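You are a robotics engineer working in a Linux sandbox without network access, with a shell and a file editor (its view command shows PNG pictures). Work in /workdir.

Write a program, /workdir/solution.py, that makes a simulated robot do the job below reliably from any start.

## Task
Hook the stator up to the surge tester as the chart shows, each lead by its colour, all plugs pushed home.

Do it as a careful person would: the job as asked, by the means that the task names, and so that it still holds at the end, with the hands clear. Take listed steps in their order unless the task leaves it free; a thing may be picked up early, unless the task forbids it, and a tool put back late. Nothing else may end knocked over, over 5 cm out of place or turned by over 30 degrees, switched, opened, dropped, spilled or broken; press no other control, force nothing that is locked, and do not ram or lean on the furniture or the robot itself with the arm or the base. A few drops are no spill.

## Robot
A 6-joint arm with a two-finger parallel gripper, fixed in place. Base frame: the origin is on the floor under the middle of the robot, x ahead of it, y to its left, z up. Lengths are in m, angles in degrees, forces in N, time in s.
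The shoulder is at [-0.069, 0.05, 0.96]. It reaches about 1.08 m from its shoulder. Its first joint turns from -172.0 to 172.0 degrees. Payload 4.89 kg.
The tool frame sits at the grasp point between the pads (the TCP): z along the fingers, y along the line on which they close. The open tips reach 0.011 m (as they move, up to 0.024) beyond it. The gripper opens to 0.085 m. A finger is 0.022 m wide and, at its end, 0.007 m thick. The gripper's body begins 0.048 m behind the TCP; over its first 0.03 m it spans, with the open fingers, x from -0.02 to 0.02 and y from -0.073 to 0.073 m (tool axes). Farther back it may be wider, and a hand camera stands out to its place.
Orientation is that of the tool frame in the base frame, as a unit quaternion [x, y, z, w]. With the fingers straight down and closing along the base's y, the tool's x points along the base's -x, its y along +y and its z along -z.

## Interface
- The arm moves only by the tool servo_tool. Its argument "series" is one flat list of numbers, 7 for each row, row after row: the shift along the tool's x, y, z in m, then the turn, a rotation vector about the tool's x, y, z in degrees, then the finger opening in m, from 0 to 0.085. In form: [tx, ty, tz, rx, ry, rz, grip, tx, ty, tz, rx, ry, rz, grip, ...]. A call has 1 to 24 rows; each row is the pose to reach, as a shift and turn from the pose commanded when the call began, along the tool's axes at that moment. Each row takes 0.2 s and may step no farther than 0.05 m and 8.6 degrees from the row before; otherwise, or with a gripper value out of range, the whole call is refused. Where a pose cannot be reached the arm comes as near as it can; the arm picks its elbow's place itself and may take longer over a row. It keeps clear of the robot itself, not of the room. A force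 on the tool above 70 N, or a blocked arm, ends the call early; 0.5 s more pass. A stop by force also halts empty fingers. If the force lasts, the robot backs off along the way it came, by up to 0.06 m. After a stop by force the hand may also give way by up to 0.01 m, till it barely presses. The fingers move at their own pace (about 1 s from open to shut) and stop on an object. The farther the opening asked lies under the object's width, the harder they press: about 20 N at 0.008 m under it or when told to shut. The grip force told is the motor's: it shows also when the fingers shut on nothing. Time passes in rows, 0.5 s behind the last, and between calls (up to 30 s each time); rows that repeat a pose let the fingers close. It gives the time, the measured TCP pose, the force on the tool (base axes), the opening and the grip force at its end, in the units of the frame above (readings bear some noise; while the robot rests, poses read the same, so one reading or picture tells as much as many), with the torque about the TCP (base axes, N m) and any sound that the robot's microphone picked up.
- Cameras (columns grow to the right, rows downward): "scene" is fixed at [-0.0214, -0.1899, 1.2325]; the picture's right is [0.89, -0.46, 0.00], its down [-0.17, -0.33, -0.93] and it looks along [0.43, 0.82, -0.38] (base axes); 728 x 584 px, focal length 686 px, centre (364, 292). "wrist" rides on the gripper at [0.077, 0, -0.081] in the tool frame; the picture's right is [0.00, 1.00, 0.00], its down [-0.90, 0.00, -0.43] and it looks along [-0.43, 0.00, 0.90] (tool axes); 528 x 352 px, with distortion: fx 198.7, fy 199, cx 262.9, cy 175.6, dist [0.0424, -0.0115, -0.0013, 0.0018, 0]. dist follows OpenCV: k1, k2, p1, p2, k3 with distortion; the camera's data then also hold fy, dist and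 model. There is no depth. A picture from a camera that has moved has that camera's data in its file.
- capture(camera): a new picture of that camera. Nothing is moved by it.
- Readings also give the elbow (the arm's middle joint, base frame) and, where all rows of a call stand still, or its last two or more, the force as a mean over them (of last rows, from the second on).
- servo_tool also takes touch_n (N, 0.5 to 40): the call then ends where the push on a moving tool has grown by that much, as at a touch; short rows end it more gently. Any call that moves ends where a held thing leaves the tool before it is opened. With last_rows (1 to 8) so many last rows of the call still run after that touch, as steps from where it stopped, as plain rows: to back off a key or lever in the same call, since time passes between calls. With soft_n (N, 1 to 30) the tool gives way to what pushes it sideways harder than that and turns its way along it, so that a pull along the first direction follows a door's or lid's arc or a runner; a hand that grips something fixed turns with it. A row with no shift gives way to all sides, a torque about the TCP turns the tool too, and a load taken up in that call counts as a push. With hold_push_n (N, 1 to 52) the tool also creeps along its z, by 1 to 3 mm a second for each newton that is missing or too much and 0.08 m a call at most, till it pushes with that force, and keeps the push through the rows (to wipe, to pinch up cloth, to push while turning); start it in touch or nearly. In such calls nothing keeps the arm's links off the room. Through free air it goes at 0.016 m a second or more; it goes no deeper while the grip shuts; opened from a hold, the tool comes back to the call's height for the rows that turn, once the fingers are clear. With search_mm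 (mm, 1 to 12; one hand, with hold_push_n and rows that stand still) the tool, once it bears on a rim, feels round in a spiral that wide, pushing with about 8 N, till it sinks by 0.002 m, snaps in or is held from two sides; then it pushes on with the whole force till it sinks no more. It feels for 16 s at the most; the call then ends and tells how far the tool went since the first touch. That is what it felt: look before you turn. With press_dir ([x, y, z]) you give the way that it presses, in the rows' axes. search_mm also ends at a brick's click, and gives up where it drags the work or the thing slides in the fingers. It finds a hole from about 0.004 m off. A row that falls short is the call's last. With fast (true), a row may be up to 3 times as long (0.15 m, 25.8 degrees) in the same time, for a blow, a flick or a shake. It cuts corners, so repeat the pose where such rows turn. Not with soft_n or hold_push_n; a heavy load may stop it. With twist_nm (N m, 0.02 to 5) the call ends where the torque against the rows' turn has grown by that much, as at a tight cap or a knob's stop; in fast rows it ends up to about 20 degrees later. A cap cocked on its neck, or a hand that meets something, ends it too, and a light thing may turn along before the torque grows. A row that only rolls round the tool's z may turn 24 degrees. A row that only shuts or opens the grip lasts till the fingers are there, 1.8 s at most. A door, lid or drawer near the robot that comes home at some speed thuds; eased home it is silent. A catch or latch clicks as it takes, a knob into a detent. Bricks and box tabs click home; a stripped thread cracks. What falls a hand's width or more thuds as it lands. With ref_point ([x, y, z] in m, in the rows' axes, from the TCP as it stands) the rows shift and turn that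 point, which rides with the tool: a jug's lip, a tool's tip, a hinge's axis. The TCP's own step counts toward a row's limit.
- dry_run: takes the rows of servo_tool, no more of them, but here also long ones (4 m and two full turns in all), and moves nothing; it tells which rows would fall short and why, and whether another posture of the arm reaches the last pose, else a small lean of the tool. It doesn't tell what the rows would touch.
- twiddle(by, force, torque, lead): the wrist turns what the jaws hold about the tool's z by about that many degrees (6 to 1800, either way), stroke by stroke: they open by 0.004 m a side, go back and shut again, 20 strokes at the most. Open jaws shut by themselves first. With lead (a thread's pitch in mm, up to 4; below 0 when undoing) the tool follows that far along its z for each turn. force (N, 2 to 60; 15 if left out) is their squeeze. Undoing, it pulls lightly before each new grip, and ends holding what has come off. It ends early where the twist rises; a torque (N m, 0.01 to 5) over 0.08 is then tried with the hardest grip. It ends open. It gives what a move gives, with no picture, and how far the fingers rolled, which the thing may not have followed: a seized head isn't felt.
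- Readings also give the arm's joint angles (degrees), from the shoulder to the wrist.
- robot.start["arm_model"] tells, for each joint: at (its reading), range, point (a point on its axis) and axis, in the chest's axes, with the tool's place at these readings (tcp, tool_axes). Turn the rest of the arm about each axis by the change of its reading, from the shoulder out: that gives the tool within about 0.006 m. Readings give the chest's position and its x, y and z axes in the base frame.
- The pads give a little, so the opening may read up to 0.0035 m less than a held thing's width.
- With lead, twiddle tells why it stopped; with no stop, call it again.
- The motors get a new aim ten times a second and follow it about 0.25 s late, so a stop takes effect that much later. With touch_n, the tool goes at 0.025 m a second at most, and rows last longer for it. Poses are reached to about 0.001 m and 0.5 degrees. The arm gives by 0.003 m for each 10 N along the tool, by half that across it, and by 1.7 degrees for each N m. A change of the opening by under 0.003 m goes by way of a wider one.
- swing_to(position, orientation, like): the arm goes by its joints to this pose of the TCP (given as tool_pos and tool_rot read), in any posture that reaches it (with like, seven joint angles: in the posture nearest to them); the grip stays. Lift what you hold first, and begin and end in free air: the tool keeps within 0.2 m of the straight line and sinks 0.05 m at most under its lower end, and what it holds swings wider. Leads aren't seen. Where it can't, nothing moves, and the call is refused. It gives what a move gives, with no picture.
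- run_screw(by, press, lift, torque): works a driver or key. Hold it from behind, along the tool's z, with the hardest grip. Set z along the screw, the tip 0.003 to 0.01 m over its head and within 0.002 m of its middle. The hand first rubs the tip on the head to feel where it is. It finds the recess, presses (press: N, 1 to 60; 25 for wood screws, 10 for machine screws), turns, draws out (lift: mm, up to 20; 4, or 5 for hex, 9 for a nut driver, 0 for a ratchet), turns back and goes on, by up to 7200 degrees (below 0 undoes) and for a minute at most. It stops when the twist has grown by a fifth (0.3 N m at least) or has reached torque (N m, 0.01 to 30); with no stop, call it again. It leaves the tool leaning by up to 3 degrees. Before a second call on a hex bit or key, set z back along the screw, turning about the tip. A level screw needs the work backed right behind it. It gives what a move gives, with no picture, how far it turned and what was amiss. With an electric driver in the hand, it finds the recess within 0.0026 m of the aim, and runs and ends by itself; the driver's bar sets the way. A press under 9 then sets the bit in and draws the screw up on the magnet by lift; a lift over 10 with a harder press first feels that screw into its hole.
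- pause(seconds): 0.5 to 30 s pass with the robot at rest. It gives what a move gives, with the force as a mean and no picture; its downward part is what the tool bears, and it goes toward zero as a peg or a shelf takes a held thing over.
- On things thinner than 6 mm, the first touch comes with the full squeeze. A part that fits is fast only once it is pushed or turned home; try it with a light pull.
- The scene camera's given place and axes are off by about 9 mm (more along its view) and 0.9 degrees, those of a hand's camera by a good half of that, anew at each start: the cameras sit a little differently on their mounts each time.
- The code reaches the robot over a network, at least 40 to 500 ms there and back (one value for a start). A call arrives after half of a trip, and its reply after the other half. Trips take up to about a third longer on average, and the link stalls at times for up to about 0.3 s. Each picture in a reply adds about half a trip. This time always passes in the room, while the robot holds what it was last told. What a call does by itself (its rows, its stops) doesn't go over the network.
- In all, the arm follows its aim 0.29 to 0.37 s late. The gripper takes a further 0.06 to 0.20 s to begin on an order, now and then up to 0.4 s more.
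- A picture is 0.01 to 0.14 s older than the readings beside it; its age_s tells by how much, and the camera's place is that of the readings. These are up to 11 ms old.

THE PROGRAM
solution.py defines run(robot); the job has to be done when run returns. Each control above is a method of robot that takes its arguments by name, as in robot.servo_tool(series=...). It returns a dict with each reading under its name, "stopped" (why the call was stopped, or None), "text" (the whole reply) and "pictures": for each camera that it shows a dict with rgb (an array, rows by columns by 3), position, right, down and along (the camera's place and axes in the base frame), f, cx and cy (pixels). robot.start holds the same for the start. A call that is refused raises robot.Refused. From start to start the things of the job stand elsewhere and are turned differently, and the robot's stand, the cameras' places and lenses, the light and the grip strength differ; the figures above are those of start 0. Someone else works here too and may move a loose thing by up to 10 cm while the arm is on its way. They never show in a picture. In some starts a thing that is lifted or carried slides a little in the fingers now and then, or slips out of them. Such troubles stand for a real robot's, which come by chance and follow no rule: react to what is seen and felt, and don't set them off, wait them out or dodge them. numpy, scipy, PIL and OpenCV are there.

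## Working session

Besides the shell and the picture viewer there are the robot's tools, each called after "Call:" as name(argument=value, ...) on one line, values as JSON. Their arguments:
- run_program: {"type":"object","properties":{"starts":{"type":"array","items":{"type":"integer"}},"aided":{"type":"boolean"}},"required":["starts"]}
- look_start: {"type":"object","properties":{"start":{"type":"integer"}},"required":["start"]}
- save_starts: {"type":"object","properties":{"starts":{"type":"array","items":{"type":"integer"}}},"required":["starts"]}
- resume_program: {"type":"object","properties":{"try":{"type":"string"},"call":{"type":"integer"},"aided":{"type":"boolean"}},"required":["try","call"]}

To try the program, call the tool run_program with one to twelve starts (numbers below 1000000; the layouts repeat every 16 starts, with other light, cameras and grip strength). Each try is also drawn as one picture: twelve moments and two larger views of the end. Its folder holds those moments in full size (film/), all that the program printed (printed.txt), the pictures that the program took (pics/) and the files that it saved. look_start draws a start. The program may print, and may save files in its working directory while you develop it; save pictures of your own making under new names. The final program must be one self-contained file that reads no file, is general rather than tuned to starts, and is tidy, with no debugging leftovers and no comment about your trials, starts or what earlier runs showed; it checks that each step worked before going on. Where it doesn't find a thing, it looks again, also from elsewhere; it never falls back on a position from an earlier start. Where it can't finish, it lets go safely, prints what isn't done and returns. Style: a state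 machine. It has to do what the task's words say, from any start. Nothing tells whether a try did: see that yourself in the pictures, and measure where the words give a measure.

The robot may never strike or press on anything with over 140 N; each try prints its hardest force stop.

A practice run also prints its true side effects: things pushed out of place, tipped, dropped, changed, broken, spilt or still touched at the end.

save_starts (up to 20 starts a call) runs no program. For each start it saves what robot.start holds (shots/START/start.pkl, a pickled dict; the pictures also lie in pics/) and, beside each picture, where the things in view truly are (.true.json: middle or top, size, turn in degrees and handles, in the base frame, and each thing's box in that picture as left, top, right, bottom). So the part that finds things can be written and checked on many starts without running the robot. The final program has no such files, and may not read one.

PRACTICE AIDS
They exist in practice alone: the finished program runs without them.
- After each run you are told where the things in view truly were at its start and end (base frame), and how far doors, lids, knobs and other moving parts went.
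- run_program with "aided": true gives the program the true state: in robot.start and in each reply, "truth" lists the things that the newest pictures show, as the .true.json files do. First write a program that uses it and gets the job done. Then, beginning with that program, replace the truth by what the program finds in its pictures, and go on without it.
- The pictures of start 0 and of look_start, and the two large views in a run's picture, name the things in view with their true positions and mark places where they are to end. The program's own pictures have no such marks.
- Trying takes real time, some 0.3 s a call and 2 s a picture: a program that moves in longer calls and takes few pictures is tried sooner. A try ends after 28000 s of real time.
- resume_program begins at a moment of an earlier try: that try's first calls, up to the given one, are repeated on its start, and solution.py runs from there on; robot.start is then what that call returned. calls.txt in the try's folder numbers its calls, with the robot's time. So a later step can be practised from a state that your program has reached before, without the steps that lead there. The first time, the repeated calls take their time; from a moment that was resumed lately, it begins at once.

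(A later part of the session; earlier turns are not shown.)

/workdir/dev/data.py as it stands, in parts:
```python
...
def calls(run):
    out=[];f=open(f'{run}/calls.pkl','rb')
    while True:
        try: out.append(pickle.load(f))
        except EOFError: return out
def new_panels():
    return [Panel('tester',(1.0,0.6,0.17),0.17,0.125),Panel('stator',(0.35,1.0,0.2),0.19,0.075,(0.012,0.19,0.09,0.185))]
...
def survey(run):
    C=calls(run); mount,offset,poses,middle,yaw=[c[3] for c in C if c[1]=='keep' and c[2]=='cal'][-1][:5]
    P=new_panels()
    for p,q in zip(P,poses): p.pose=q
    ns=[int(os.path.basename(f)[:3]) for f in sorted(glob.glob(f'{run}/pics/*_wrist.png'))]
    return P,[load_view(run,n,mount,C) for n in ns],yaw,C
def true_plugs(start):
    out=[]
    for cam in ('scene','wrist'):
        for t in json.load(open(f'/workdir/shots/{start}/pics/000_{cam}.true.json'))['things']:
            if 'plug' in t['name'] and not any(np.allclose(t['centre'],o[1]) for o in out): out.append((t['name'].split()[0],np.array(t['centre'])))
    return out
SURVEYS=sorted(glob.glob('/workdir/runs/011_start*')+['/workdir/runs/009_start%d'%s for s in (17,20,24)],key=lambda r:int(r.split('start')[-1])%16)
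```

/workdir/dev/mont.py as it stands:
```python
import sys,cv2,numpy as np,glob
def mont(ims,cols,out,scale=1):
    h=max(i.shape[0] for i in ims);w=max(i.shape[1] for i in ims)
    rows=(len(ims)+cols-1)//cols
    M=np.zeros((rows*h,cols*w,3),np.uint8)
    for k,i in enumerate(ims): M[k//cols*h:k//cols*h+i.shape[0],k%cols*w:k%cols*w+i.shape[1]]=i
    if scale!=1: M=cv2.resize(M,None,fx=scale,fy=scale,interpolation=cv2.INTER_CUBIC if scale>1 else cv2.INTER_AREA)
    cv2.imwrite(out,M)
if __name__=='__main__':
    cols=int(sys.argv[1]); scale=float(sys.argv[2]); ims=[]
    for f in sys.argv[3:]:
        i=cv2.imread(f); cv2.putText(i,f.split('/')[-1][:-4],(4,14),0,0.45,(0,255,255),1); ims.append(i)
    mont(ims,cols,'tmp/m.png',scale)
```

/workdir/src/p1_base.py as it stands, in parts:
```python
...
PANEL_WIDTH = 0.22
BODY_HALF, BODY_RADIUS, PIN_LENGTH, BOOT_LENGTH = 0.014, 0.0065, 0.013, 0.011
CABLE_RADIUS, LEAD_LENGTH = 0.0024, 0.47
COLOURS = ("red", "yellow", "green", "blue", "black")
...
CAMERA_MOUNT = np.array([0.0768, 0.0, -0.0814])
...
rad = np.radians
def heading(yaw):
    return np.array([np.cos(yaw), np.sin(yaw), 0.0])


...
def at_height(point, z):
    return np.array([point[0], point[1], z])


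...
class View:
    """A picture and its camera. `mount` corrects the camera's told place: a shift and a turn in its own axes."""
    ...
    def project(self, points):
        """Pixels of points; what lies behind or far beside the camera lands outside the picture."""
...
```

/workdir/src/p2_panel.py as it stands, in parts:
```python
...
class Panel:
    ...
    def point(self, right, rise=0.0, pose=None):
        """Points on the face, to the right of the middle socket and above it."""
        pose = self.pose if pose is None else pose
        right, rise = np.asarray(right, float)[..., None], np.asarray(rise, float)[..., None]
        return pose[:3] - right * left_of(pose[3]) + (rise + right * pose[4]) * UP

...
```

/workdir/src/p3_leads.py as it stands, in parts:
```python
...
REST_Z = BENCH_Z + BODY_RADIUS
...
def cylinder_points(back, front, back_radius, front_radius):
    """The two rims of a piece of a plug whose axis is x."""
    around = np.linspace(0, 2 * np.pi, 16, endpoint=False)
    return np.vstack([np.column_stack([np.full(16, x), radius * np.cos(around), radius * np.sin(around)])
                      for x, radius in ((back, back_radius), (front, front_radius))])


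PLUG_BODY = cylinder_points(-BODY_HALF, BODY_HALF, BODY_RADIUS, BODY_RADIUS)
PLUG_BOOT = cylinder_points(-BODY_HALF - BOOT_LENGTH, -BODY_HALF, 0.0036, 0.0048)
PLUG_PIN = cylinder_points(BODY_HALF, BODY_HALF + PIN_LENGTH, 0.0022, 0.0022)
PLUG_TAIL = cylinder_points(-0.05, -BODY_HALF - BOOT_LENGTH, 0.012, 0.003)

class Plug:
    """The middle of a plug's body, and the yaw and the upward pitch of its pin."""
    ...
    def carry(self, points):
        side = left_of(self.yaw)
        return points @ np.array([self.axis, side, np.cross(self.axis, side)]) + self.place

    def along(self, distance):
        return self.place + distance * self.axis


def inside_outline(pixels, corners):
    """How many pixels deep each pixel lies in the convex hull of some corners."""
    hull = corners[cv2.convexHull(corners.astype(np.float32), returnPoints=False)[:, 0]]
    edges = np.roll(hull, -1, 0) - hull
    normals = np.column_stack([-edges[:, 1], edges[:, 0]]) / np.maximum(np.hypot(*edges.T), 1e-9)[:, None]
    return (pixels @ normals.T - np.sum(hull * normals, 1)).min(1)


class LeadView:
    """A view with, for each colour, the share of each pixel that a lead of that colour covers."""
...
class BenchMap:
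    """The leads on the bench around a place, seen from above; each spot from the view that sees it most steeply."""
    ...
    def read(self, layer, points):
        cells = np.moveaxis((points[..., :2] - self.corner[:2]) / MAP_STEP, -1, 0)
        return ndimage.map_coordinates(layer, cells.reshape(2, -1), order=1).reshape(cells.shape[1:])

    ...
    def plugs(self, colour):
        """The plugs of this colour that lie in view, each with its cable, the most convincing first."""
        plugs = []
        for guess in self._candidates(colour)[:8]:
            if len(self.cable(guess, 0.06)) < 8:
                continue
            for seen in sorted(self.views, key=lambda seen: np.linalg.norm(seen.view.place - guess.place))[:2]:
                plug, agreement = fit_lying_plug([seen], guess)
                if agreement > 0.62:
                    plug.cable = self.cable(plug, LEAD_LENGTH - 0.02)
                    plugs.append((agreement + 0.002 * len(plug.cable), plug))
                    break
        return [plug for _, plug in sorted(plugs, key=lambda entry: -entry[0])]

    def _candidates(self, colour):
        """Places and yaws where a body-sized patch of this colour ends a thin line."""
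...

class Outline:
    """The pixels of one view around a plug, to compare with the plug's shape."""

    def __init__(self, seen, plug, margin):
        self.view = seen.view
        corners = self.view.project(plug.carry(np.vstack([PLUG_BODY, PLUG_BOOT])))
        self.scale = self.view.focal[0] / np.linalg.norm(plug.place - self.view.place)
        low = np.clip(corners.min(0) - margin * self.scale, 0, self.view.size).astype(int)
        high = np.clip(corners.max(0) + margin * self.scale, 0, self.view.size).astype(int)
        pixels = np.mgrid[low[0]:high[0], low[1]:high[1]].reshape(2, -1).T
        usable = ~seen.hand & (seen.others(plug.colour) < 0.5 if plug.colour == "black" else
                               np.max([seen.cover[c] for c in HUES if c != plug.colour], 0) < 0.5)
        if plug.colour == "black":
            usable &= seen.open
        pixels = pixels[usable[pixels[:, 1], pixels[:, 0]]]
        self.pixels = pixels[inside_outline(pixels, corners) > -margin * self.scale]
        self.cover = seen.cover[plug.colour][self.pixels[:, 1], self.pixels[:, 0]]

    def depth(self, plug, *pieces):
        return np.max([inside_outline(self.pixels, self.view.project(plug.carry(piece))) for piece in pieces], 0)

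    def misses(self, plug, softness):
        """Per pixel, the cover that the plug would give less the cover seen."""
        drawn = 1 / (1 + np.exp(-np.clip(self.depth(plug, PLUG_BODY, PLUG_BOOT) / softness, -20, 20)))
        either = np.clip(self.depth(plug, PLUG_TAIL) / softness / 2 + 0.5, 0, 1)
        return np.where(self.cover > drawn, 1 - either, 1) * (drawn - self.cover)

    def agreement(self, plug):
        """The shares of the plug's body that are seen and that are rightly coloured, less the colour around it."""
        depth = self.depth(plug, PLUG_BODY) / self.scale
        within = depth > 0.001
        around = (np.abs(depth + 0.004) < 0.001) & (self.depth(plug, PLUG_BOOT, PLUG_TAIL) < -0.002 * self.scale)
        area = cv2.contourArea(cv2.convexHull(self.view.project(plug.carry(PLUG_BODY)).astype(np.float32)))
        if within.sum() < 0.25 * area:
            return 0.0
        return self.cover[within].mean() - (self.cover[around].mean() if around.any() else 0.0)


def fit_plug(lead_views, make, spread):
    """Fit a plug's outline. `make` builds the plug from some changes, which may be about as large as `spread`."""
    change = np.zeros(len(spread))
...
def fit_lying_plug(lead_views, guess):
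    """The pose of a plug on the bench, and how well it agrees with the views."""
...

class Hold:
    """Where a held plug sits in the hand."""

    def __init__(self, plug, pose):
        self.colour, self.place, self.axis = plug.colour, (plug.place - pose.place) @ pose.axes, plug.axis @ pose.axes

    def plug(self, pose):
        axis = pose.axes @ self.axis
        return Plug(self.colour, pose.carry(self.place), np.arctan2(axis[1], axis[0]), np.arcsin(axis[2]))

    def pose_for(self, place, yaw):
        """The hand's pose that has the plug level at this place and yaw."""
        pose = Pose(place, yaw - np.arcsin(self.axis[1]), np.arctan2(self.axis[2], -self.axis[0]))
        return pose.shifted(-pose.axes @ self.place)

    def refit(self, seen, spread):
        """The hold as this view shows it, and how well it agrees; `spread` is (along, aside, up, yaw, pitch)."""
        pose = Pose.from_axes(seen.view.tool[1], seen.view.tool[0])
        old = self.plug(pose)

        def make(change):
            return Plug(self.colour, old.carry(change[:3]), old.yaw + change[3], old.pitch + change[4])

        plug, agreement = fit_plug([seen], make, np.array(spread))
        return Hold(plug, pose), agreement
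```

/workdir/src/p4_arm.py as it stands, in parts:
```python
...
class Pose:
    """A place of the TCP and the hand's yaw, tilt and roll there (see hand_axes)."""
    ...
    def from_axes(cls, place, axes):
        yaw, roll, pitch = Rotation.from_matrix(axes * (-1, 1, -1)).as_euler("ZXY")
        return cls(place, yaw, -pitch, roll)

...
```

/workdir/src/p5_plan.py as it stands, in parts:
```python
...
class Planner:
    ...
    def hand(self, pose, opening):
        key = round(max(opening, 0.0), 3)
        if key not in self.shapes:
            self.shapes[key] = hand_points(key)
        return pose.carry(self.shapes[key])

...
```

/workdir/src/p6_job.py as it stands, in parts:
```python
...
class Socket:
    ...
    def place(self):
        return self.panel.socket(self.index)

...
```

```bash
cd /workdir && cat > dev/tr.sh <<'E'
#!/bin/bash
# tr.sh run first_call last_call
awk -v a=${2:-0} -v b=${3:-9999} '/^[0-9]/{n=$1} n>=a && n<=b' runs/$1/trace.txt | grep -v "capture" | sed "s/'//g; s/, /,/g" | cut -c1-${4:-210}
E
chmod +x dev/tr.sh; dev/tr.sh 012_start41 25; echo; dev/tr.sh 012_start35 25
```

```text
25 t43.5 r2 {touch_n: 4} p[0.4893,0.7419,0.7858] F[-0.4,-0.3,-0.5] w0.0 g28.8 
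26 t44.4 r1 {touch_n: 4} p[0.4901,0.7411,0.7882] F[0.3,0.7,0.3] w0.0 g29.0 
27 t45.3 r1 {touch_n: 4} p[0.4893,0.7419,0.7883] F[-0.7,0.7,0.9] w0.0 g28.4 
28 t46.7 r4 {touch_n: 3} p[0.4898,0.7412,0.7725] F[-0.2,0.3,-0.3] w0.0 g28.2 
29 t48.6 r8 {touch_n: 2} p[0.4913,0.7408,0.7662] F[-0.2,0.0,0.4] w0.0 g29.3 {stopped: stopped in row 6: the force on the tool changed by as much a}
30 t49.5 r1  p[0.4915,0.7424,0.7665] F[0.5,-0.9,-0.3] w0.0 g28.7 
# touch_down -> -0.0005
31 t51.9 r9 {touch_n: 6} p[0.4487,0.7472,0.7676] F[-0.8,-0.5,-0.2] w0.0 g28.8 
32 t52.8 r1  p[0.4531,0.7467,0.7708] F[0.7,-0.1,0.3] w0.0 g29.1 
33 t54.3 r4  p[0.4536,0.7468,0.8383] F[-0.5,-0.7,0.5] w0.0 g29.5 
# ===== inspect SENSE black cpu8
34 t55.4 r2  p[0.4544,0.7475,0.9021] F[-0.4,0.0,0.1] w0.0 g29.2 
35 t59.1 r15  p[0.4867,0.8107,0.858] F[0.5,0.4,-0.4] w0.0299 g0.0 
# loose_plugs -> [black@[0.4377,0.777,0.7465] y97.8 p-0.0 c11]
# replace_plug -> black@[0.4377,0.777,0.7465] y97.8 p-0.0 c11
# ===== inspect SENSE black cpu9
37 t62.0 r4  p[0.435,0.803,0.8274] F[-0.7,0.4,-0.4] w0.0299 g0.0 
# loose_plugs -> [black@[0.4366,0.7782,0.7465] y97.7 p-0.0 c15]
# replace_plug -> black@[0.4366,0.7782,0.7465] y97.7 p-0.0 c15
# grasp -> pinch P[0.438,0.7684,0.7668] y98 t20 w17 cr0.20
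# ===== grasp SENSE black cpu10
39 t64.5 r4  p[0.4387,0.7662,0.8188] F[0.2,-0.1,0.8] w0.018 g0.2 
# replace_plug -> black@[0.4364,0.7782,0.7443] y98.1 p-1.5 c15
# grasp -> pinch P[0.4378,0.7685,0.7668] y98 t20 w17 cr0.24
41 t67.2 r2 {touch_n: 4} p[0.4387,0.7664,0.7891] F[-0.4,-0.3,0.0] w0.018 g0.1 
42 t68.1 r1 {touch_n: 4} p[0.4389,0.7677,0.7879] F[-0.5,1.1,-1.2] w0.018 g0.0 
43 t68.9 r1 {touch_n: 4} p[0.438,0.7686,0.7879] F[1.1,-0.2,0.0] w0.018 g0.1 
44 t70.4 r4 {touch_n: 3} p[0.4381,0.7686,0.7721] F[-0.6,1.1,-0.2] w0.018 g0.0 
45 t71.8 r8 {touch_n: 2} p[0.4384,0.7686,0.7693] F[0.1,0.9,0.4] w0.018 g0.0 {stopped: stopped in row 4: the force on the tool changed by as much a}
46 t72.7 r1  p[0.4377,0.7694,0.7705] F[0.1,-0.2,0.1] w0.018 g0.0 
# touch_down -> 0.0026
47 t74.3 r3  p[0.4377,0.7694,0.7706] F[-0.0,0.2,-0.0] w0.0129 g35.9 
48 t75.8 r3  p[0.4377,0.7694,0.7706] F[0.1,-0.0,0.1] w0.0177 g0.0 
49 t77.3 r4  p[0.4392,0.7687,0.8398] F[-0.2,0.7,-0.1] w0.0177 g0.0 

25 t43.7 r2 {touch_n: 4} p[0.4964,0.7517,0.7901] F[-0.7,0.4,0.4] w0.021 g0.2 
26 t44.7 r1 {touch_n: 4} p[0.4978,0.7528,0.7886] F[0.4,-0.2,0.4] w0.021 g0.2 
27 t46.3 r4 {touch_n: 3} p[0.4977,0.7537,0.7714] F[0.1,-0.3,0.2] w0.021 g0.1 
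28 t48.4 r8 {touch_n: 2} p[0.497,0.7543,0.7662] F[-0.6,0.1,-0.3] w0.021 g0.3 {stopped: stopped in row 7: the force on the tool changed by as much a}
29 t49.4 r1  p[0.497,0.7543,0.7673] F[-0.3,0.2,0.2] w0.021 g0.0 
# touch_down -> -0.0004
30 t51.3 r3  p[0.497,0.7543,0.7674] F[-0.0,0.1,0.1] w0.0129 g33.3 
# ===== carry SENSE black cpu11
# refit -> [hold[0.1,0.0,24.7] y0.0 t20.0,hold[1.6,-0.0,23.5] y0.6 t16.8,0.67560005]
# way_round -> [P[0.4578,0.6354,0.825] y-3 t17]
32 t60.1 r15 {touch_n: 4} p[0.4566,0.6349,0.8232] F[0.0,-0.3,0.1] w0.0129 g32.4 
# ===== aim SENSE black cpu11
```

```bash
cd /workdir && python3 dev/mont.py 3 0.85 $(ls runs/012_start41/pics/*wrist.png | tail -4) $(ls runs/012_start35/pics/*wrist.png | tail -4)
```

```text
(no output)
```

View /workdir/tmp/m.png

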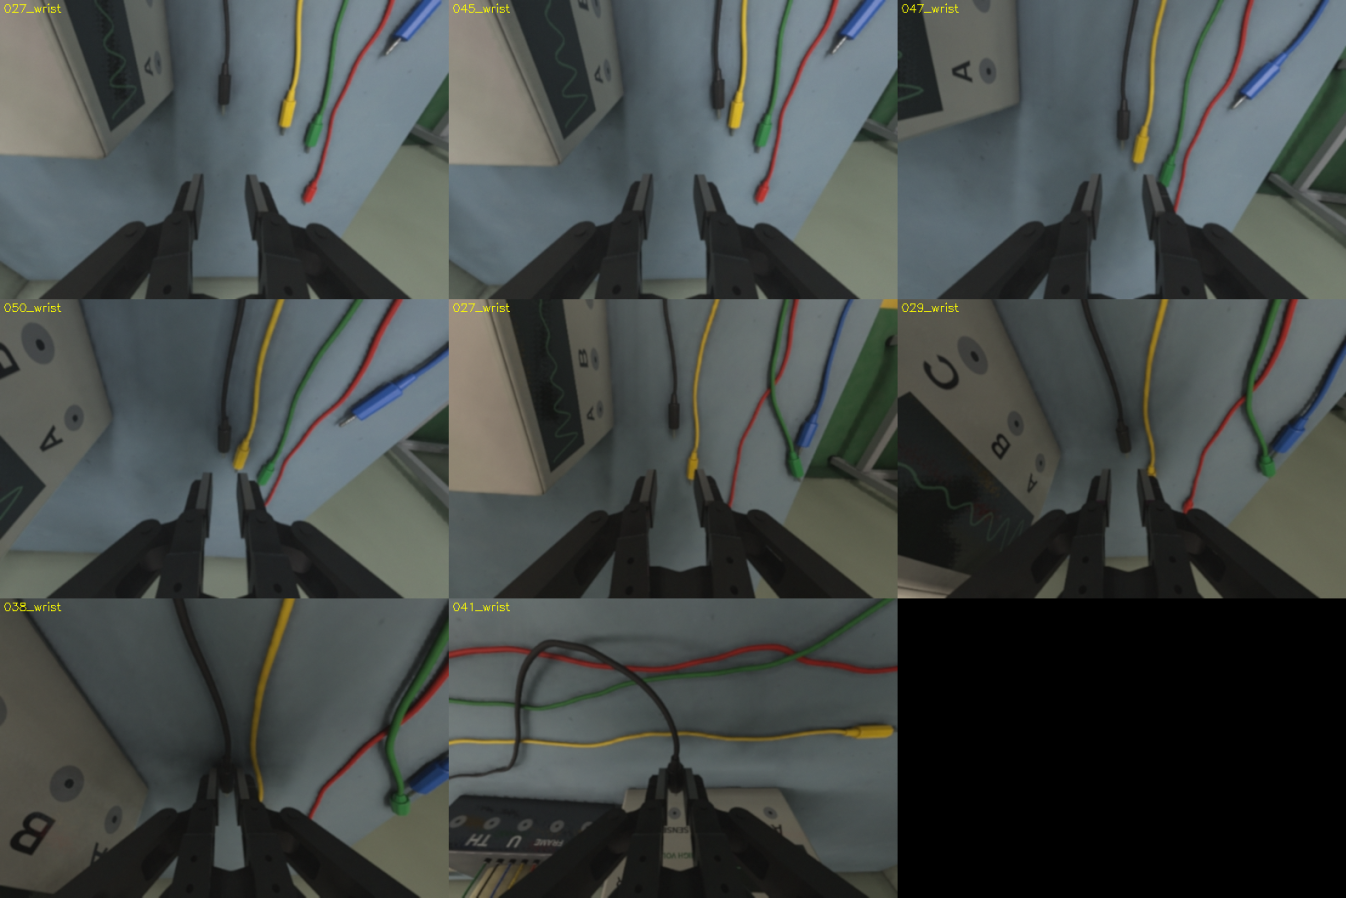

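```bash
cd /workdir && cat >> dev/data.py <<'E'
def job_views(run):
    """[(call number, state, view, panels)] of the pictures of a run"""
    C=calls(run); fs=sorted(f for f in glob.glob(f'{run}/pics/*_wrist.png') if not os.path.basename(f).startswith('000'))
    caps=[i for i,c in enumerate(C) if c[1]=='capture' and c[2].get('camera')=='wrist']; out=[]
    for i,f in zip(caps[-len(fs):],fs):
        J=[c[3] for c in C[:i] if c[1]=='keep' and c[2]=='job'][-1]; P=new_panels()
        for p,q in zip(P,J['poses']): p.pose=q
        p=json.load(open(f[:-4]+'.json')); p['rgb']=cv2.imread(f)[...,::-1]
        d=[c[3] for c in C[:i] if c[1]!='keep' and 'tool_rot' in c[3]][-1]
        v=View(p,J['mount'],opening=d['grip_width']); R=Rotation.from_quat(d['tool_rot']).as_matrix()
        v.tool=R,v.told_place-R@CAMERA_MOUNT; v.file=f; out.append((C[i][0],J['state'],v,P))
    return out
def tile(seen,plug,half=(45,30),z=5):
    v=seen.view; c=np.round(v.project(plug.place)).astype(int); r0,c0=max(c[1]-half[0],0),max(c[0]-half[1],0)
    sl=np.s_[r0:r0+2*half[0],c0:c0+2*half[1]]
    a=np.clip(v.rgb[sl][...,::-1]*150/np.percentile(v.rgb[sl],80),0,255).astype(np.uint8)
    b=np.repeat((seen.cover[plug.colour][sl]*255).astype(np.uint8)[...,None],3,2); b[seen.hand[sl]]=(80,0,0)
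    out=[]
    for im in (a,b):
        im=cv2.resize(im,None,fx=z,fy=z,interpolation=cv2.INTER_NEAREST)
        for piece in (PLUG_BODY,PLUG_BOOT,PLUG_PIN):
            px=(v.project(plug.carry(piece))-(c0,r0)+0.5)*z
            cv2.polylines(im,[cv2.convexHull(np.round(px).astype(np.int32))],True,(255,0,255),1)
        out.append(im)
    return np.vstack(out)
E
python3 - <<'E'
import sys; sys.path.insert(0,'/workdir/dev')
from data import *
T=[]
V=job_views('runs/012_start41'); L=[LeadView(v,P) for n,s,v,P in V[-2:]]
g=Plug('black',[0.4366,0.7782,0.7465],rad(97.7))
for l in L: p,a=fit_lying_plug([l],g); print(p.place,a); T.append(tile(l,p,z=4))
V=job_views('runs/012_start35'); L=[LeadView(v,P,0) for n,s,v,P in V[-4:]]
g=Plug('black',[0.498,0.762,0.7465],rad(94))
for l in L[:2]: p,a=fit_lying_plug([l],g); print(p.place,a); T.append(tile(l,p,z=4))
p,a=fit_lying_plug(L[:2],g); print(p.place,p.pitch,a)
pose=lambda l: Pose.from_axes(l.view.tool[1],l.view.tool[0])
h=Hold(Plug('black',p.place,pose(L[2]).yaw),pose(L[2])); h.place[1]=0
for l in L[2:]:
    h2,a=h.refit(l,(0.001,0.001,0.002,0.02,0.1)); print(h.place,h2.place,np.degrees(np.arctan2(h2.axis[2],-h2.axis[0])),a); T.append(tile(l,h2.plug(pose(l)),z=4))
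mont(T,6,'tmp/m.png')
E
```

```text
[0.4366 0.7782 0.7465] 0.909902
[0.4365 0.7756 0.7465] 0.9017094
[0.4986 0.7636 0.7465] 0.95286393
[0.4983 0.7608 0.7465] 0.91109365
[0.4985 0.7634 0.7444] -0.0002964307922128355 0.90472704
[-0.0001  0.      0.0245] [ 0.0024 -0.      0.0227] 13.990376582840423 0.6854038
[-0.0001  0.      0.0245] [-0.0017 -0.0001  0.0211] 35.878568872668325 1.0
```

View /workdir/tmp/m.png

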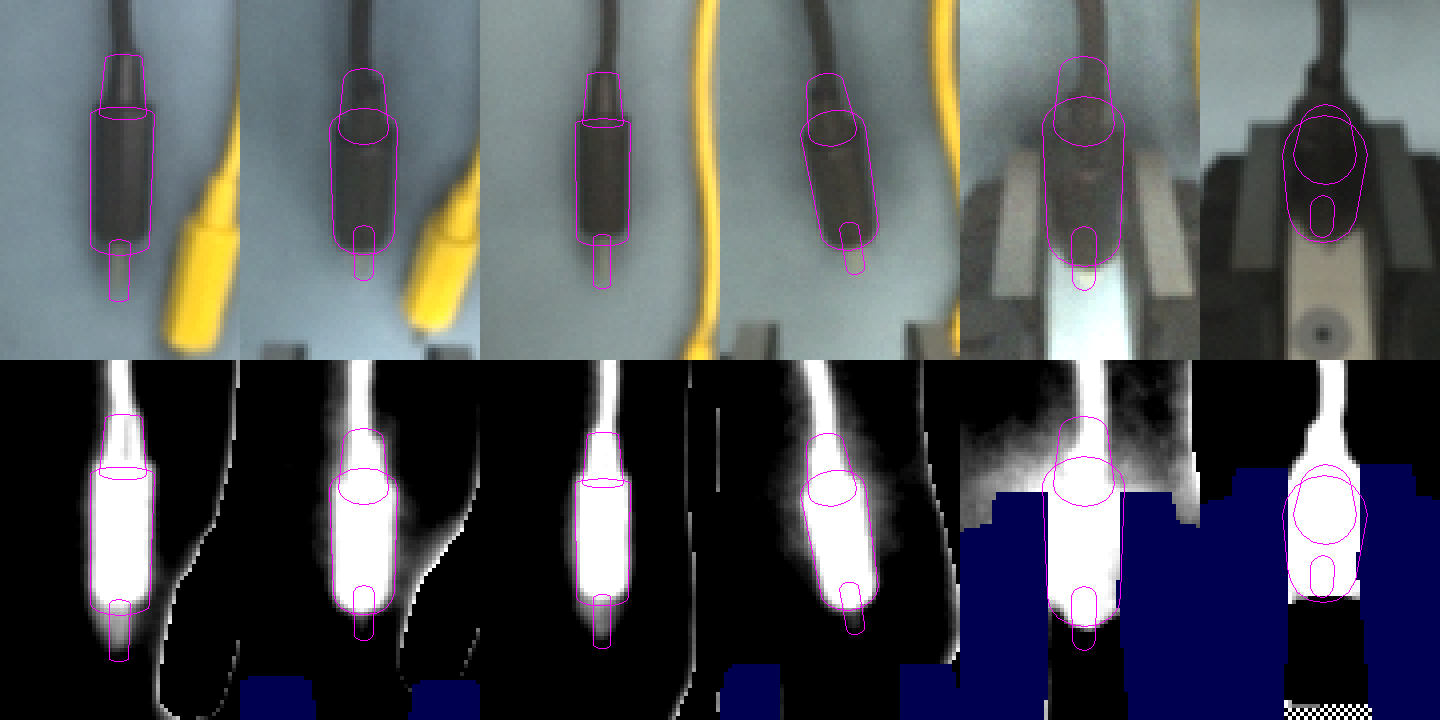

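```bash
cd /workdir && python3 - <<'E'
s=open('src/p3_leads.py').read()
a=s.index("class Outline:"); b=s.index("class Hold:")
s=s[:a]+'''class Outline:
    """The edge of a plug as one view shows it."""

    def __init__(self, seen, plug):
        self.seen, self.view = seen, seen.view
        if plug.colour == "black":
            grey = cv2.GaussianBlur(self.view.rgb.mean(2), (0, 0), 0.6)
            column, row = np.clip(self.view.project(plug.place), 0, self.view.size - 1).astype(int)
            self.image = -grey / (0.6 * np.percentile(grey[max(row - 30, 0):row + 30, max(column - 20, 0):column + 20], 85))
        else:
            self.image = seen.cover[plug.colour]

    def _read(self, image, pixels, outside=0.0):
        return ndimage.map_coordinates(image, np.moveaxis(pixels, -1, 0)[::-1], float, 1, cval=outside)

    def rim(self, plug):
        """Points of the plug, in its own frame, that make its outline here, and the outward direction at each."""
        pieces = (PLUG_BODY, PLUG_BOOT, PLUG_PIN, PLUG_TAIL)
        corners = [self.view.project(plug.carry(piece)) for piece in pieces]
        points, normals = [], []
        for index in (0, 1):
            order = cv2.convexHull(corners[index].astype(np.float32), returnPoints=False)[:, 0]
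            for start, end in zip(order, np.roll(order, -1)):
                edge = corners[index][end] - corners[index][start]
                count = int(np.hypot(*edge) / 1.5) + 1
                shares = (np.arange(count)[:, None] + 0.5) / count
                points.append(pieces[index][start] * (1 - shares) + pieces[index][end] * shares)
                normals.append(np.tile((edge[1], -edge[0], index), (count, 1)))
        points, normals = np.vstack(points), np.vstack(normals)
        owners, normals = normals[:, 2], normals[:, :2] / np.maximum(np.hypot(*normals.T[:2]), 1e-9)[:, None]
        pixels = self.view.project(plug.carry(points))
        shown = self._read(self.seen.hand, pixels + 1.5 * normals, 1.0) < 0.3
        for index, hull in enumerate(corners):
            shown &= (owners == index) | (inside_outline(pixels, hull) < (-0.5 if index < 2 else 0.3))
        return points[shown], normals[shown]

    def slopes(self, plug, points, normals, offsets):
        """How steeply the plug's colour falls off outward, at some offsets from each outline point."""
        pixels = self.view.project(plug.carry(points))[:, None] + normals[:, None] * offsets[:, None]
        step = 0.75 * normals[:, None]
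        return self._read(self.image, pixels - step) - self._read(self.image, pixels + step)

    def edges(self, plug, reach):
        """The outline points whose edge is found within `reach` pixels: points, normals, edge pixels and weights."""
        points, normals = self.rim(plug)
        offsets = np.arange(-reach, reach + 0.01, 0.25)
        slopes = self.slopes(plug, points, normals, offsets)
        best = np.argmax(slopes * (1 - 0.4 * (offsets / reach) ** 2), 1)[:, None]
        peak = np.take_along_axis(slopes, best, 1)
        near = np.maximum(slopes - 0.6 * peak, 0) * (np.abs(offsets - offsets[best]) <= 1.5) + 1e-9
        pixels = self.view.project(plug.carry(points)) + normals * (near @ offsets / near.sum(1))[:, None]
        return points, normals, pixels, np.clip((peak[:, 0] - 0.04) / 0.12, 0, 1)

    def agreement(self, plug):
        """The share of the outline that has an edge on it."""
        points, normals = self.rim(plug)
        if len(points) < 8:
            return 0.0
        slopes = self.slopes(plug, points, normals, np.arange(-3.5, 3.6, 0.5))
        on_it = slopes[:, 5:10].max(1)
        return float(np.mean((on_it > 0.07) & (on_it > 0.75 * slopes.max(1))))


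def fit_plug(lead_views, make, spread, starts=()):
    """Fit a plug's outline. `make` builds the plug from some changes, which may be about as large as `spread`.

    Returns the plug and its agreement with the worst view. `starts` are other changes worth beginning with.
    """
    outlines = [Outline(seen, make(0 * spread)) for seen in lead_views]
    rims = [outline.rim(make(0 * spread)) for outline in outlines]

    def promise(change):
        slopes = [outline.slopes(make(change), *rim, np.array([-0.5, 0.5])) for outline, rim in zip(outlines, rims)]
        return np.sum(np.clip(np.vstack(slopes), 0, 0.25)) * (1 - 0.01 * np.linalg.norm(change / spread))

    change = max([0 * spread, *starts], key=promise) / spread
    for reach in (3.5, 2.5, 2.0):
        found = [outline.edges(make(change * spread), reach) for outline in outlines]

        def residuals(values):
            plug = make(values * spread)
            misses = [weights * np.sum((outline.view.project(plug.carry(points)) - pixels) * normals, 1) / 0.7
                      for outline, (points, normals, pixels, weights) in zip(outlines, found)]
            return np.concatenate(misses + [values])

        change = least_squares(residuals, change, loss="soft_l1", max_nfev=12).x
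    plug = make(change * spread)
    return plug, min(outline.agreement(plug) for outline in outlines)


def fit_lying_plug(lead_views, guess):
    """The pose of a plug on the bench, and how well it agrees with the views. One view cannot tell its height."""
    def make(change):
        place = at_height(guess.carry(change[:3]), REST_Z + change[2])
        return Plug(guess.colour, place, guess.yaw + change[3], change[4])

    spread = np.array([0.01, 0.01, 0.001, 0.3, 0.03] if len(lead_views) > 1 else [0.01, 0.01, 1e-5, 0.3, 1e-4])
    return fit_plug(lead_views, make, spread, [np.array([along, 0, 0, 0, 0]) for along in np.arange(-4, 5) * 0.0015])


'''+s[b:]
s=s.replace('''    def refit(self, seen, spread):
        """The hold as this view shows it, and how well it agrees; `spread` is (along, aside, up, yaw, pitch)."""''','''    def refit(self, seen):
        """The hold as this view shows it, and how well it agrees."""''')
s=s.replace('''        plug, agreement = fit_plug([seen], make, np.array(spread))
''','''        starts = [np.array([0, 0, rise, 0, pitch]) for rise in np.arange(-9, 6) * 0.001 for pitch in rad(np.arange(-24, 25, 3))]
        plug, agreement = fit_plug([seen], make, np.array([0.0015, 0.001, 0.0015, 0.02, 0.1]), starts)
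''')
s=s.replace("PLUG_TAIL = cylinder_points(-0.05, -BODY_HALF - BOOT_LENGTH, 0.012, 0.003)","PLUG_TAIL = cylinder_points(-0.04, -BODY_HALF - BOOT_LENGTH, 0.004, 0.003)")
open('src/p3_leads.py','w').write(s)
E
cat > dev/t_dims.py <<'E'
import sys; sys.path.insert(0,'/workdir/dev')
import data
from data import *
# free fit of the plug's dimensions on close views
res={}
for run in ('runs/012_start41','runs/012_start35'):
    V=[x for x in job_views(run) if x[1] in('inspect','grasp')][-2:]; L=[LeadView(v,P) for n,s,v,P in V]
    M=BenchMap(L[:1],L[0].view.place,0.2)
    for c in COLOURS:
        for g in M._candidates(c)[:1]:
            ones=[fit_lying_plug([l],g) for l in L]; p,a=fit_lying_plug(L,ones[0][0])
            if a<0.4: continue
            print(c,'axial diff %.1f'%((ones[1][0].place-ones[0][0].place)@p.axis*1000),'z %.4f pitch %.1f'%(p.place[2],np.degrees(p.pitch)),[round(o[1],2) for o in ones],end=' | ')
            for l,(q,_) in zip(L,ones):
                o=Outline(l,q); pts,n,px,w=o.edges(q,2.0); d=np.sum((px-l.view.project(q.carry(pts)))*n,1)*np.linalg.norm(l.view.place-q.place)/199*1000
                x=pts[:,0]*1000; ax=l.view.project(q.along(0.01))-l.view.project(q.place); ax/=np.linalg.norm(ax); e=n@ax; r=np.hypot(pts[:,1],pts[:,2])
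                f=lambda m:'%.1f'%np.median(d[m&(w>.5)]) if (m&(w>.5)).any() else '-'
                print('side',f((abs(e)<.3)&(r>.006)),'front',f(e>.7),'rear',f((e<-.5)&(r>.006)),'boot1',f((r<.005)&(x>-19.5)&(abs(e)<.4)),'boot2',f((r<.005)&(x<-19.5)&(abs(e)<.4)),'end',f((r<.005)&(e<-.4)),end=' | ')
            print()
E
python3 dev/t_dims.py
```

```text
yellow axial diff 0.3 z 0.7463 pitch -4.6 [1.0, 1.0] | side 0.2 front -0.2 rear -0.2 boot1 0.0 boot2 -0.3 end -0.6 | side -0.1 front -0.5 rear -0.3 boot1 - boot2 -0.1 end -0.3 | 
green axial diff 0.1 z 0.7456 pitch -5.0 [1.0, 0.98] | side -0.4 front - rear 0.1 boot1 0.2 boot2 -0.4 end -0.1 | side -0.3 front - rear -0.4 boot1 0.4 boot2 -0.1 end -0.4 | 
blue axial diff 0.8 z 0.7466 pitch 7.8 [0.95, 0.98] | side -0.3 front -1.0 rear -1.4 boot1 -1.2 boot2 -1.4 end -1.4 | side -0.5 front -0.9 rear -0.5 boot1 -1.0 boot2 -1.2 end -1.4 | 
black axial diff -0.6 z 0.7448 pitch -6.5 [1.0, 0.99] | side -0.2 front -0.8 rear -0.4 boot1 -0.7 boot2 -0.7 end -1.0 | side -0.3 front -0.5 rear -0.7 boot1 -1.0 boot2 -0.8 end - | 
green axial diff 0.1 z 0.7461 pitch -5.4 [1.0, 1.0] | side -0.2 front -0.7 rear -1.1 boot1 -0.2 boot2 -0.8 end -0.9 | side -0.7 front -0.6 rear -0.9 boot1 - boot2 -0.6 end -0.6 | 
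blue axial diff 0.3 z 0.7463 pitch -7.0 [1.0, 0.98] | side -0.1 front -0.8 rear -0.3 boot1 -0.8 boot2 -1.1 end -1.5 | side -0.5 front -1.0 rear -0.4 boot1 -0.6 boot2 -1.7 end -1.0 | 
black axial diff -0.3 z 0.7454 pitch -7.1 [1.0, 1.0] | side -0.2 front -0.7 rear -0.5 boot1 -0.6 boot2 -0.6 end -1.1 | side -0.3 front -0.6 rear -0.5 boot1 -0.9 boot2 -1.0 end -0.8 | 
```

```bash
cd /workdir && cat > dev/t_dims2.py <<'E'
import sys; sys.path.insert(0,'/workdir/dev')
import data
from data import *
cases=[]
for run in ('runs/012_start41','runs/012_start35'):
    V=[x for x in job_views(run) if x[1] in('inspect','grasp')][-2:]; L=[LeadView(v,P) for n,s,v,P in V]
    M=BenchMap(L[:1],L[0].view.place,0.2)
    for c in COLOURS:
        for g in M._candidates(c)[:1]:
            p,a=fit_lying_plug(L[:1],g)
            if a>0.6 and fit_lying_plug(L,p)[1]>0.6: cases.append((L,p))
def setd(h,r,b,r1,r2):
    data.PLUG_BODY=cylinder_points(-h,h,r,r); data.PLUG_BOOT=cylinder_points(-h-b,-h,r2,r1); data.PLUG_TAIL=cylinder_points(-0.04,-h-b,0.004,0.003)
def cost(d,show=False):
    setd(*np.array(d)/1000); tot=[]
    for L,p in cases:
        q,_=fit_plug(L,lambda c:Plug(p.colour,p.carry(c[:3]),p.yaw+c[3]),np.array([.01,.01,1e-6,.3]))
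        for l in L:
            o=Outline(l,q); pts,n,px,w=o.edges(q,2.5); tot.append(np.mean(np.minimum(np.abs(np.sum((px-l.view.project(q.carry(pts)))*n,1)),1.5)))
        if show: f,a=fit_lying_plug(L,q); print(p.colour,'z %.4f pitch %.1f'%(f.place[2],np.degrees(f.pitch)),round(a,2))
    return np.mean(tot)
d=np.array([13.5,6.3,11,4.3,3.0])
for it in range(2):
  for k,st in enumerate((.25,.1,.5,.2,.2)):
    c=[(cost(d+np.eye(5)[k]*st*j),j) for j in (-3,-2,-1,0,1,2,3)]; d=d+np.eye(5)[k]*st*min(c)[1]
  print(d,min(c)[0])
cost(d,True)
E
python3 dev/t_dims2.py
```

```text
[13.25  6.2  10.5   4.5   3.  ] 0.2654809534127258
[13.5  6.2 10.   4.3  3. ] 0.25691820669779164
yellow z 0.7479 pitch 0.9 1.0
green z 0.7466 pitch -2.6 1.0
blue z 0.7471 pitch 0.2 1.0
black z 0.7464 pitch -0.7 1.0
green z 0.7463 pitch -0.9 1.0
blue z 0.7469 pitch -0.9 1.0
black z 0.7463 pitch -0.6 1.0
```

```bash
cd /workdir && python3 - <<'E'
s=open('src/p1_base.py').read()
s=s.replace("= 0.014, 0.0065, 0.013, 0.011","= 0.0134, 0.0065, 0.013, 0.0102")
open('src/p1_base.py','w').write(s)
s=open('src/p3_leads.py').read()
s=s.replace("cylinder_points(-BODY_HALF, BODY_HALF, BODY_RADIUS, BODY_RADIUS)","cylinder_points(-BODY_HALF, BODY_HALF, 0.0062, 0.0062)").replace("0.0036, 0.0048)","0.003, 0.0043)")
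s=s.replace('''                plug, agreement = fit_lying_plug([seen], guess)
                if agreement > 0.62:''','''                plug, agreement = fit_lying_plug([seen], guess)
                if agreement > 0.62 and np.linalg.norm(plug.place - guess.place) < 0.012:''')
open('src/p3_leads.py','w').write(s)
E
cat > dev/t_det2.py <<'E'
import sys,time; sys.path.insert(0,'/workdir/dev')
import data
from data import *
log=[]; f0=data.fit_lying_plug
def f(L,g):
    r=f0(L,g); log.append(r); return r
data.fit_lying_plug=f
tr=[];fa=[]
for run in SURVEYS:
    st=int(run.split('start')[-1]); P,V,yaw,C=survey(run); T=true_plugs(st)
    front=at_height(np.mean([p.pose[:3] for p in P],0),0.745); t=time.time()
    M=BenchMap([LeadView(v,P) for v in V[-3:]],front-0.12*heading(yaw),0.5)
    for c in COLOURS:
        log.clear(); ps=M.plugs(c); ok=lambda p:min(np.linalg.norm(p.place-x) for n,x in T if n==c)<0.008
        for p,a in log: (tr if ok(p) else fa).append(round(a,2))
        if [ok(p) for p in ps]!=[True,True]: print(st,c,[(ok(p),len(p.cable),[round(a,2) for q,a in log if q is p]) for p in ps])
print(sorted(tr)[:8],sorted(fa)[-12:],time.time()-t)
E
python3 dev/t_det2.py; python3 - <<'E'
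import sys; sys.path.insert(0,'/workdir/dev')
from data import *
T=[]; pose=lambda l: Pose.from_axes(l.view.tool[1],l.view.tool[0])
def go(l,col):
    h=Hold(Plug(col,[0,0,0],0),Pose([0,0,0],0,rad(20))); h.place=np.array([0.0003,0,0.0238]); h2,a=h.refit(l)
    print(col,h2.place*1000,np.degrees(np.arctan2(h2.axis[2],-h2.axis[0])).round(1),a); T.append(tile(l,h2.plug(pose(l)),z=4))
for n,s,v,P in job_views('runs/012_start35')[-2:]: go(LeadView(v,P,0),'black')
log=pickle.load(open('runs/006_start0/log.pkl','rb')); C0=np.array([-0.0015,0.0008,-0.0056,-0.0032,0.0162,-0.0043])
for e in [e for e in log if e['cam']=='wrist'][3:7]:
    v=View(e['pic'],C0,opening=e['width']); v.tool=e['R'],v.told_place-e['R']@CAMERA_MOUNT; go(LeadView(v,[],0),'red')
mont(T,6,'tmp/m.png')
E
```

```text
17 black [(np.True_, 32, [1.0]), (np.True_, 17, [1.0]), (np.False_, 34, [0.69]), (np.False_, 35, [0.67]), (np.False_, 1, [0.73])]
35 black [(np.True_, 90, [1.0]), (np.True_, 90, [0.98]), (np.False_, 15, [0.74]), (np.False_, 10, [0.75]), (np.False_, 25, [0.65]), (np.False_, 1, [0.69])]
20 black [(np.True_, 90, [1.0]), (np.True_, 90, [1.0]), (np.False_, 19, [0.69])]
37 black [(np.True_, 90, [1.0]), (np.True_, 90, [1.0]), (np.False_, 90, [0.71]), (np.False_, 90, [0.63])]
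38 yellow [(np.True_, 90, [1.0]), (np.True_, 90, [1.0]), (np.False_, 49, [0.69])]
38 black [(np.True_, 90, [1.0]), (np.True_, 90, [1.0]), (np.False_, 16, [0.67])]
39 black [(np.True_, 90, [0.98]), (np.True_, 90, [0.9]), (np.False_, 9, [0.87]), (np.False_, 14, [0.8]), (np.False_, 26, [0.77]), (np.False_, 28, [0.67])]
24 yellow [(np.True_, 90, [1.0]), (np.True_, 90, [1.0]), (np.False_, 53, [0.71])]
24 black [(np.True_, 90, [1.0]), (np.True_, 90, [1.0]), (np.False_, 22, [0.66])]
41 black [(np.True_, 90, [0.96]), (np.True_, 90, [0.92]), (np.False_, 23, [0.82]), (np.False_, 16, [0.73])]
42 yellow [(np.True_, 52, [1.0]), (np.True_, 17, [1.0]), (np.False_, 48, [0.76])]
44 black [(np.True_, 90, [1.0]), (np.True_, 51, [1.0]), (np.False_, 49, [0.95]), (np.False_, 13, [0.9]), (np.False_, 10, [0.74]), (np.False_, 31, [0.65])]
45 black [(np.True_, 90, [1.0]), (np.True_, 72, [0.98]), (np.False_, 22, [0.67])]
46 black [(np.True_, 90, [0.96]), (np.True_, 90, [0.94]), (np.False_, 70, [0.82]), (np.False_, 25, [0.72])]
[0.9, 0.92, 0.92, 0.93, 0.94, 0.94, 0.94, 0.95] [0.73, 0.74, 0.74, 0.75, 0.76, 0.77, 0.8, 0.82, 0.82, 0.87, 0.9, 0.95] 1.950174331665039
black [-0.5703  0.5977 23.5462] 18.7 0.9285714285714286
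black [-0.5565  0.6351 23.4471] 20.2 0.9642857142857143
red [-1.9637 -0.1131 22.6356] 23.9 1.0
red [-2.0424 -0.2326 22.2779] 22.3 1.0
red [-1.8864 -0.192  22.4154] 21.5 1.0
red [-1.6128 -0.3923 22.3096] 19.7 1.0
```

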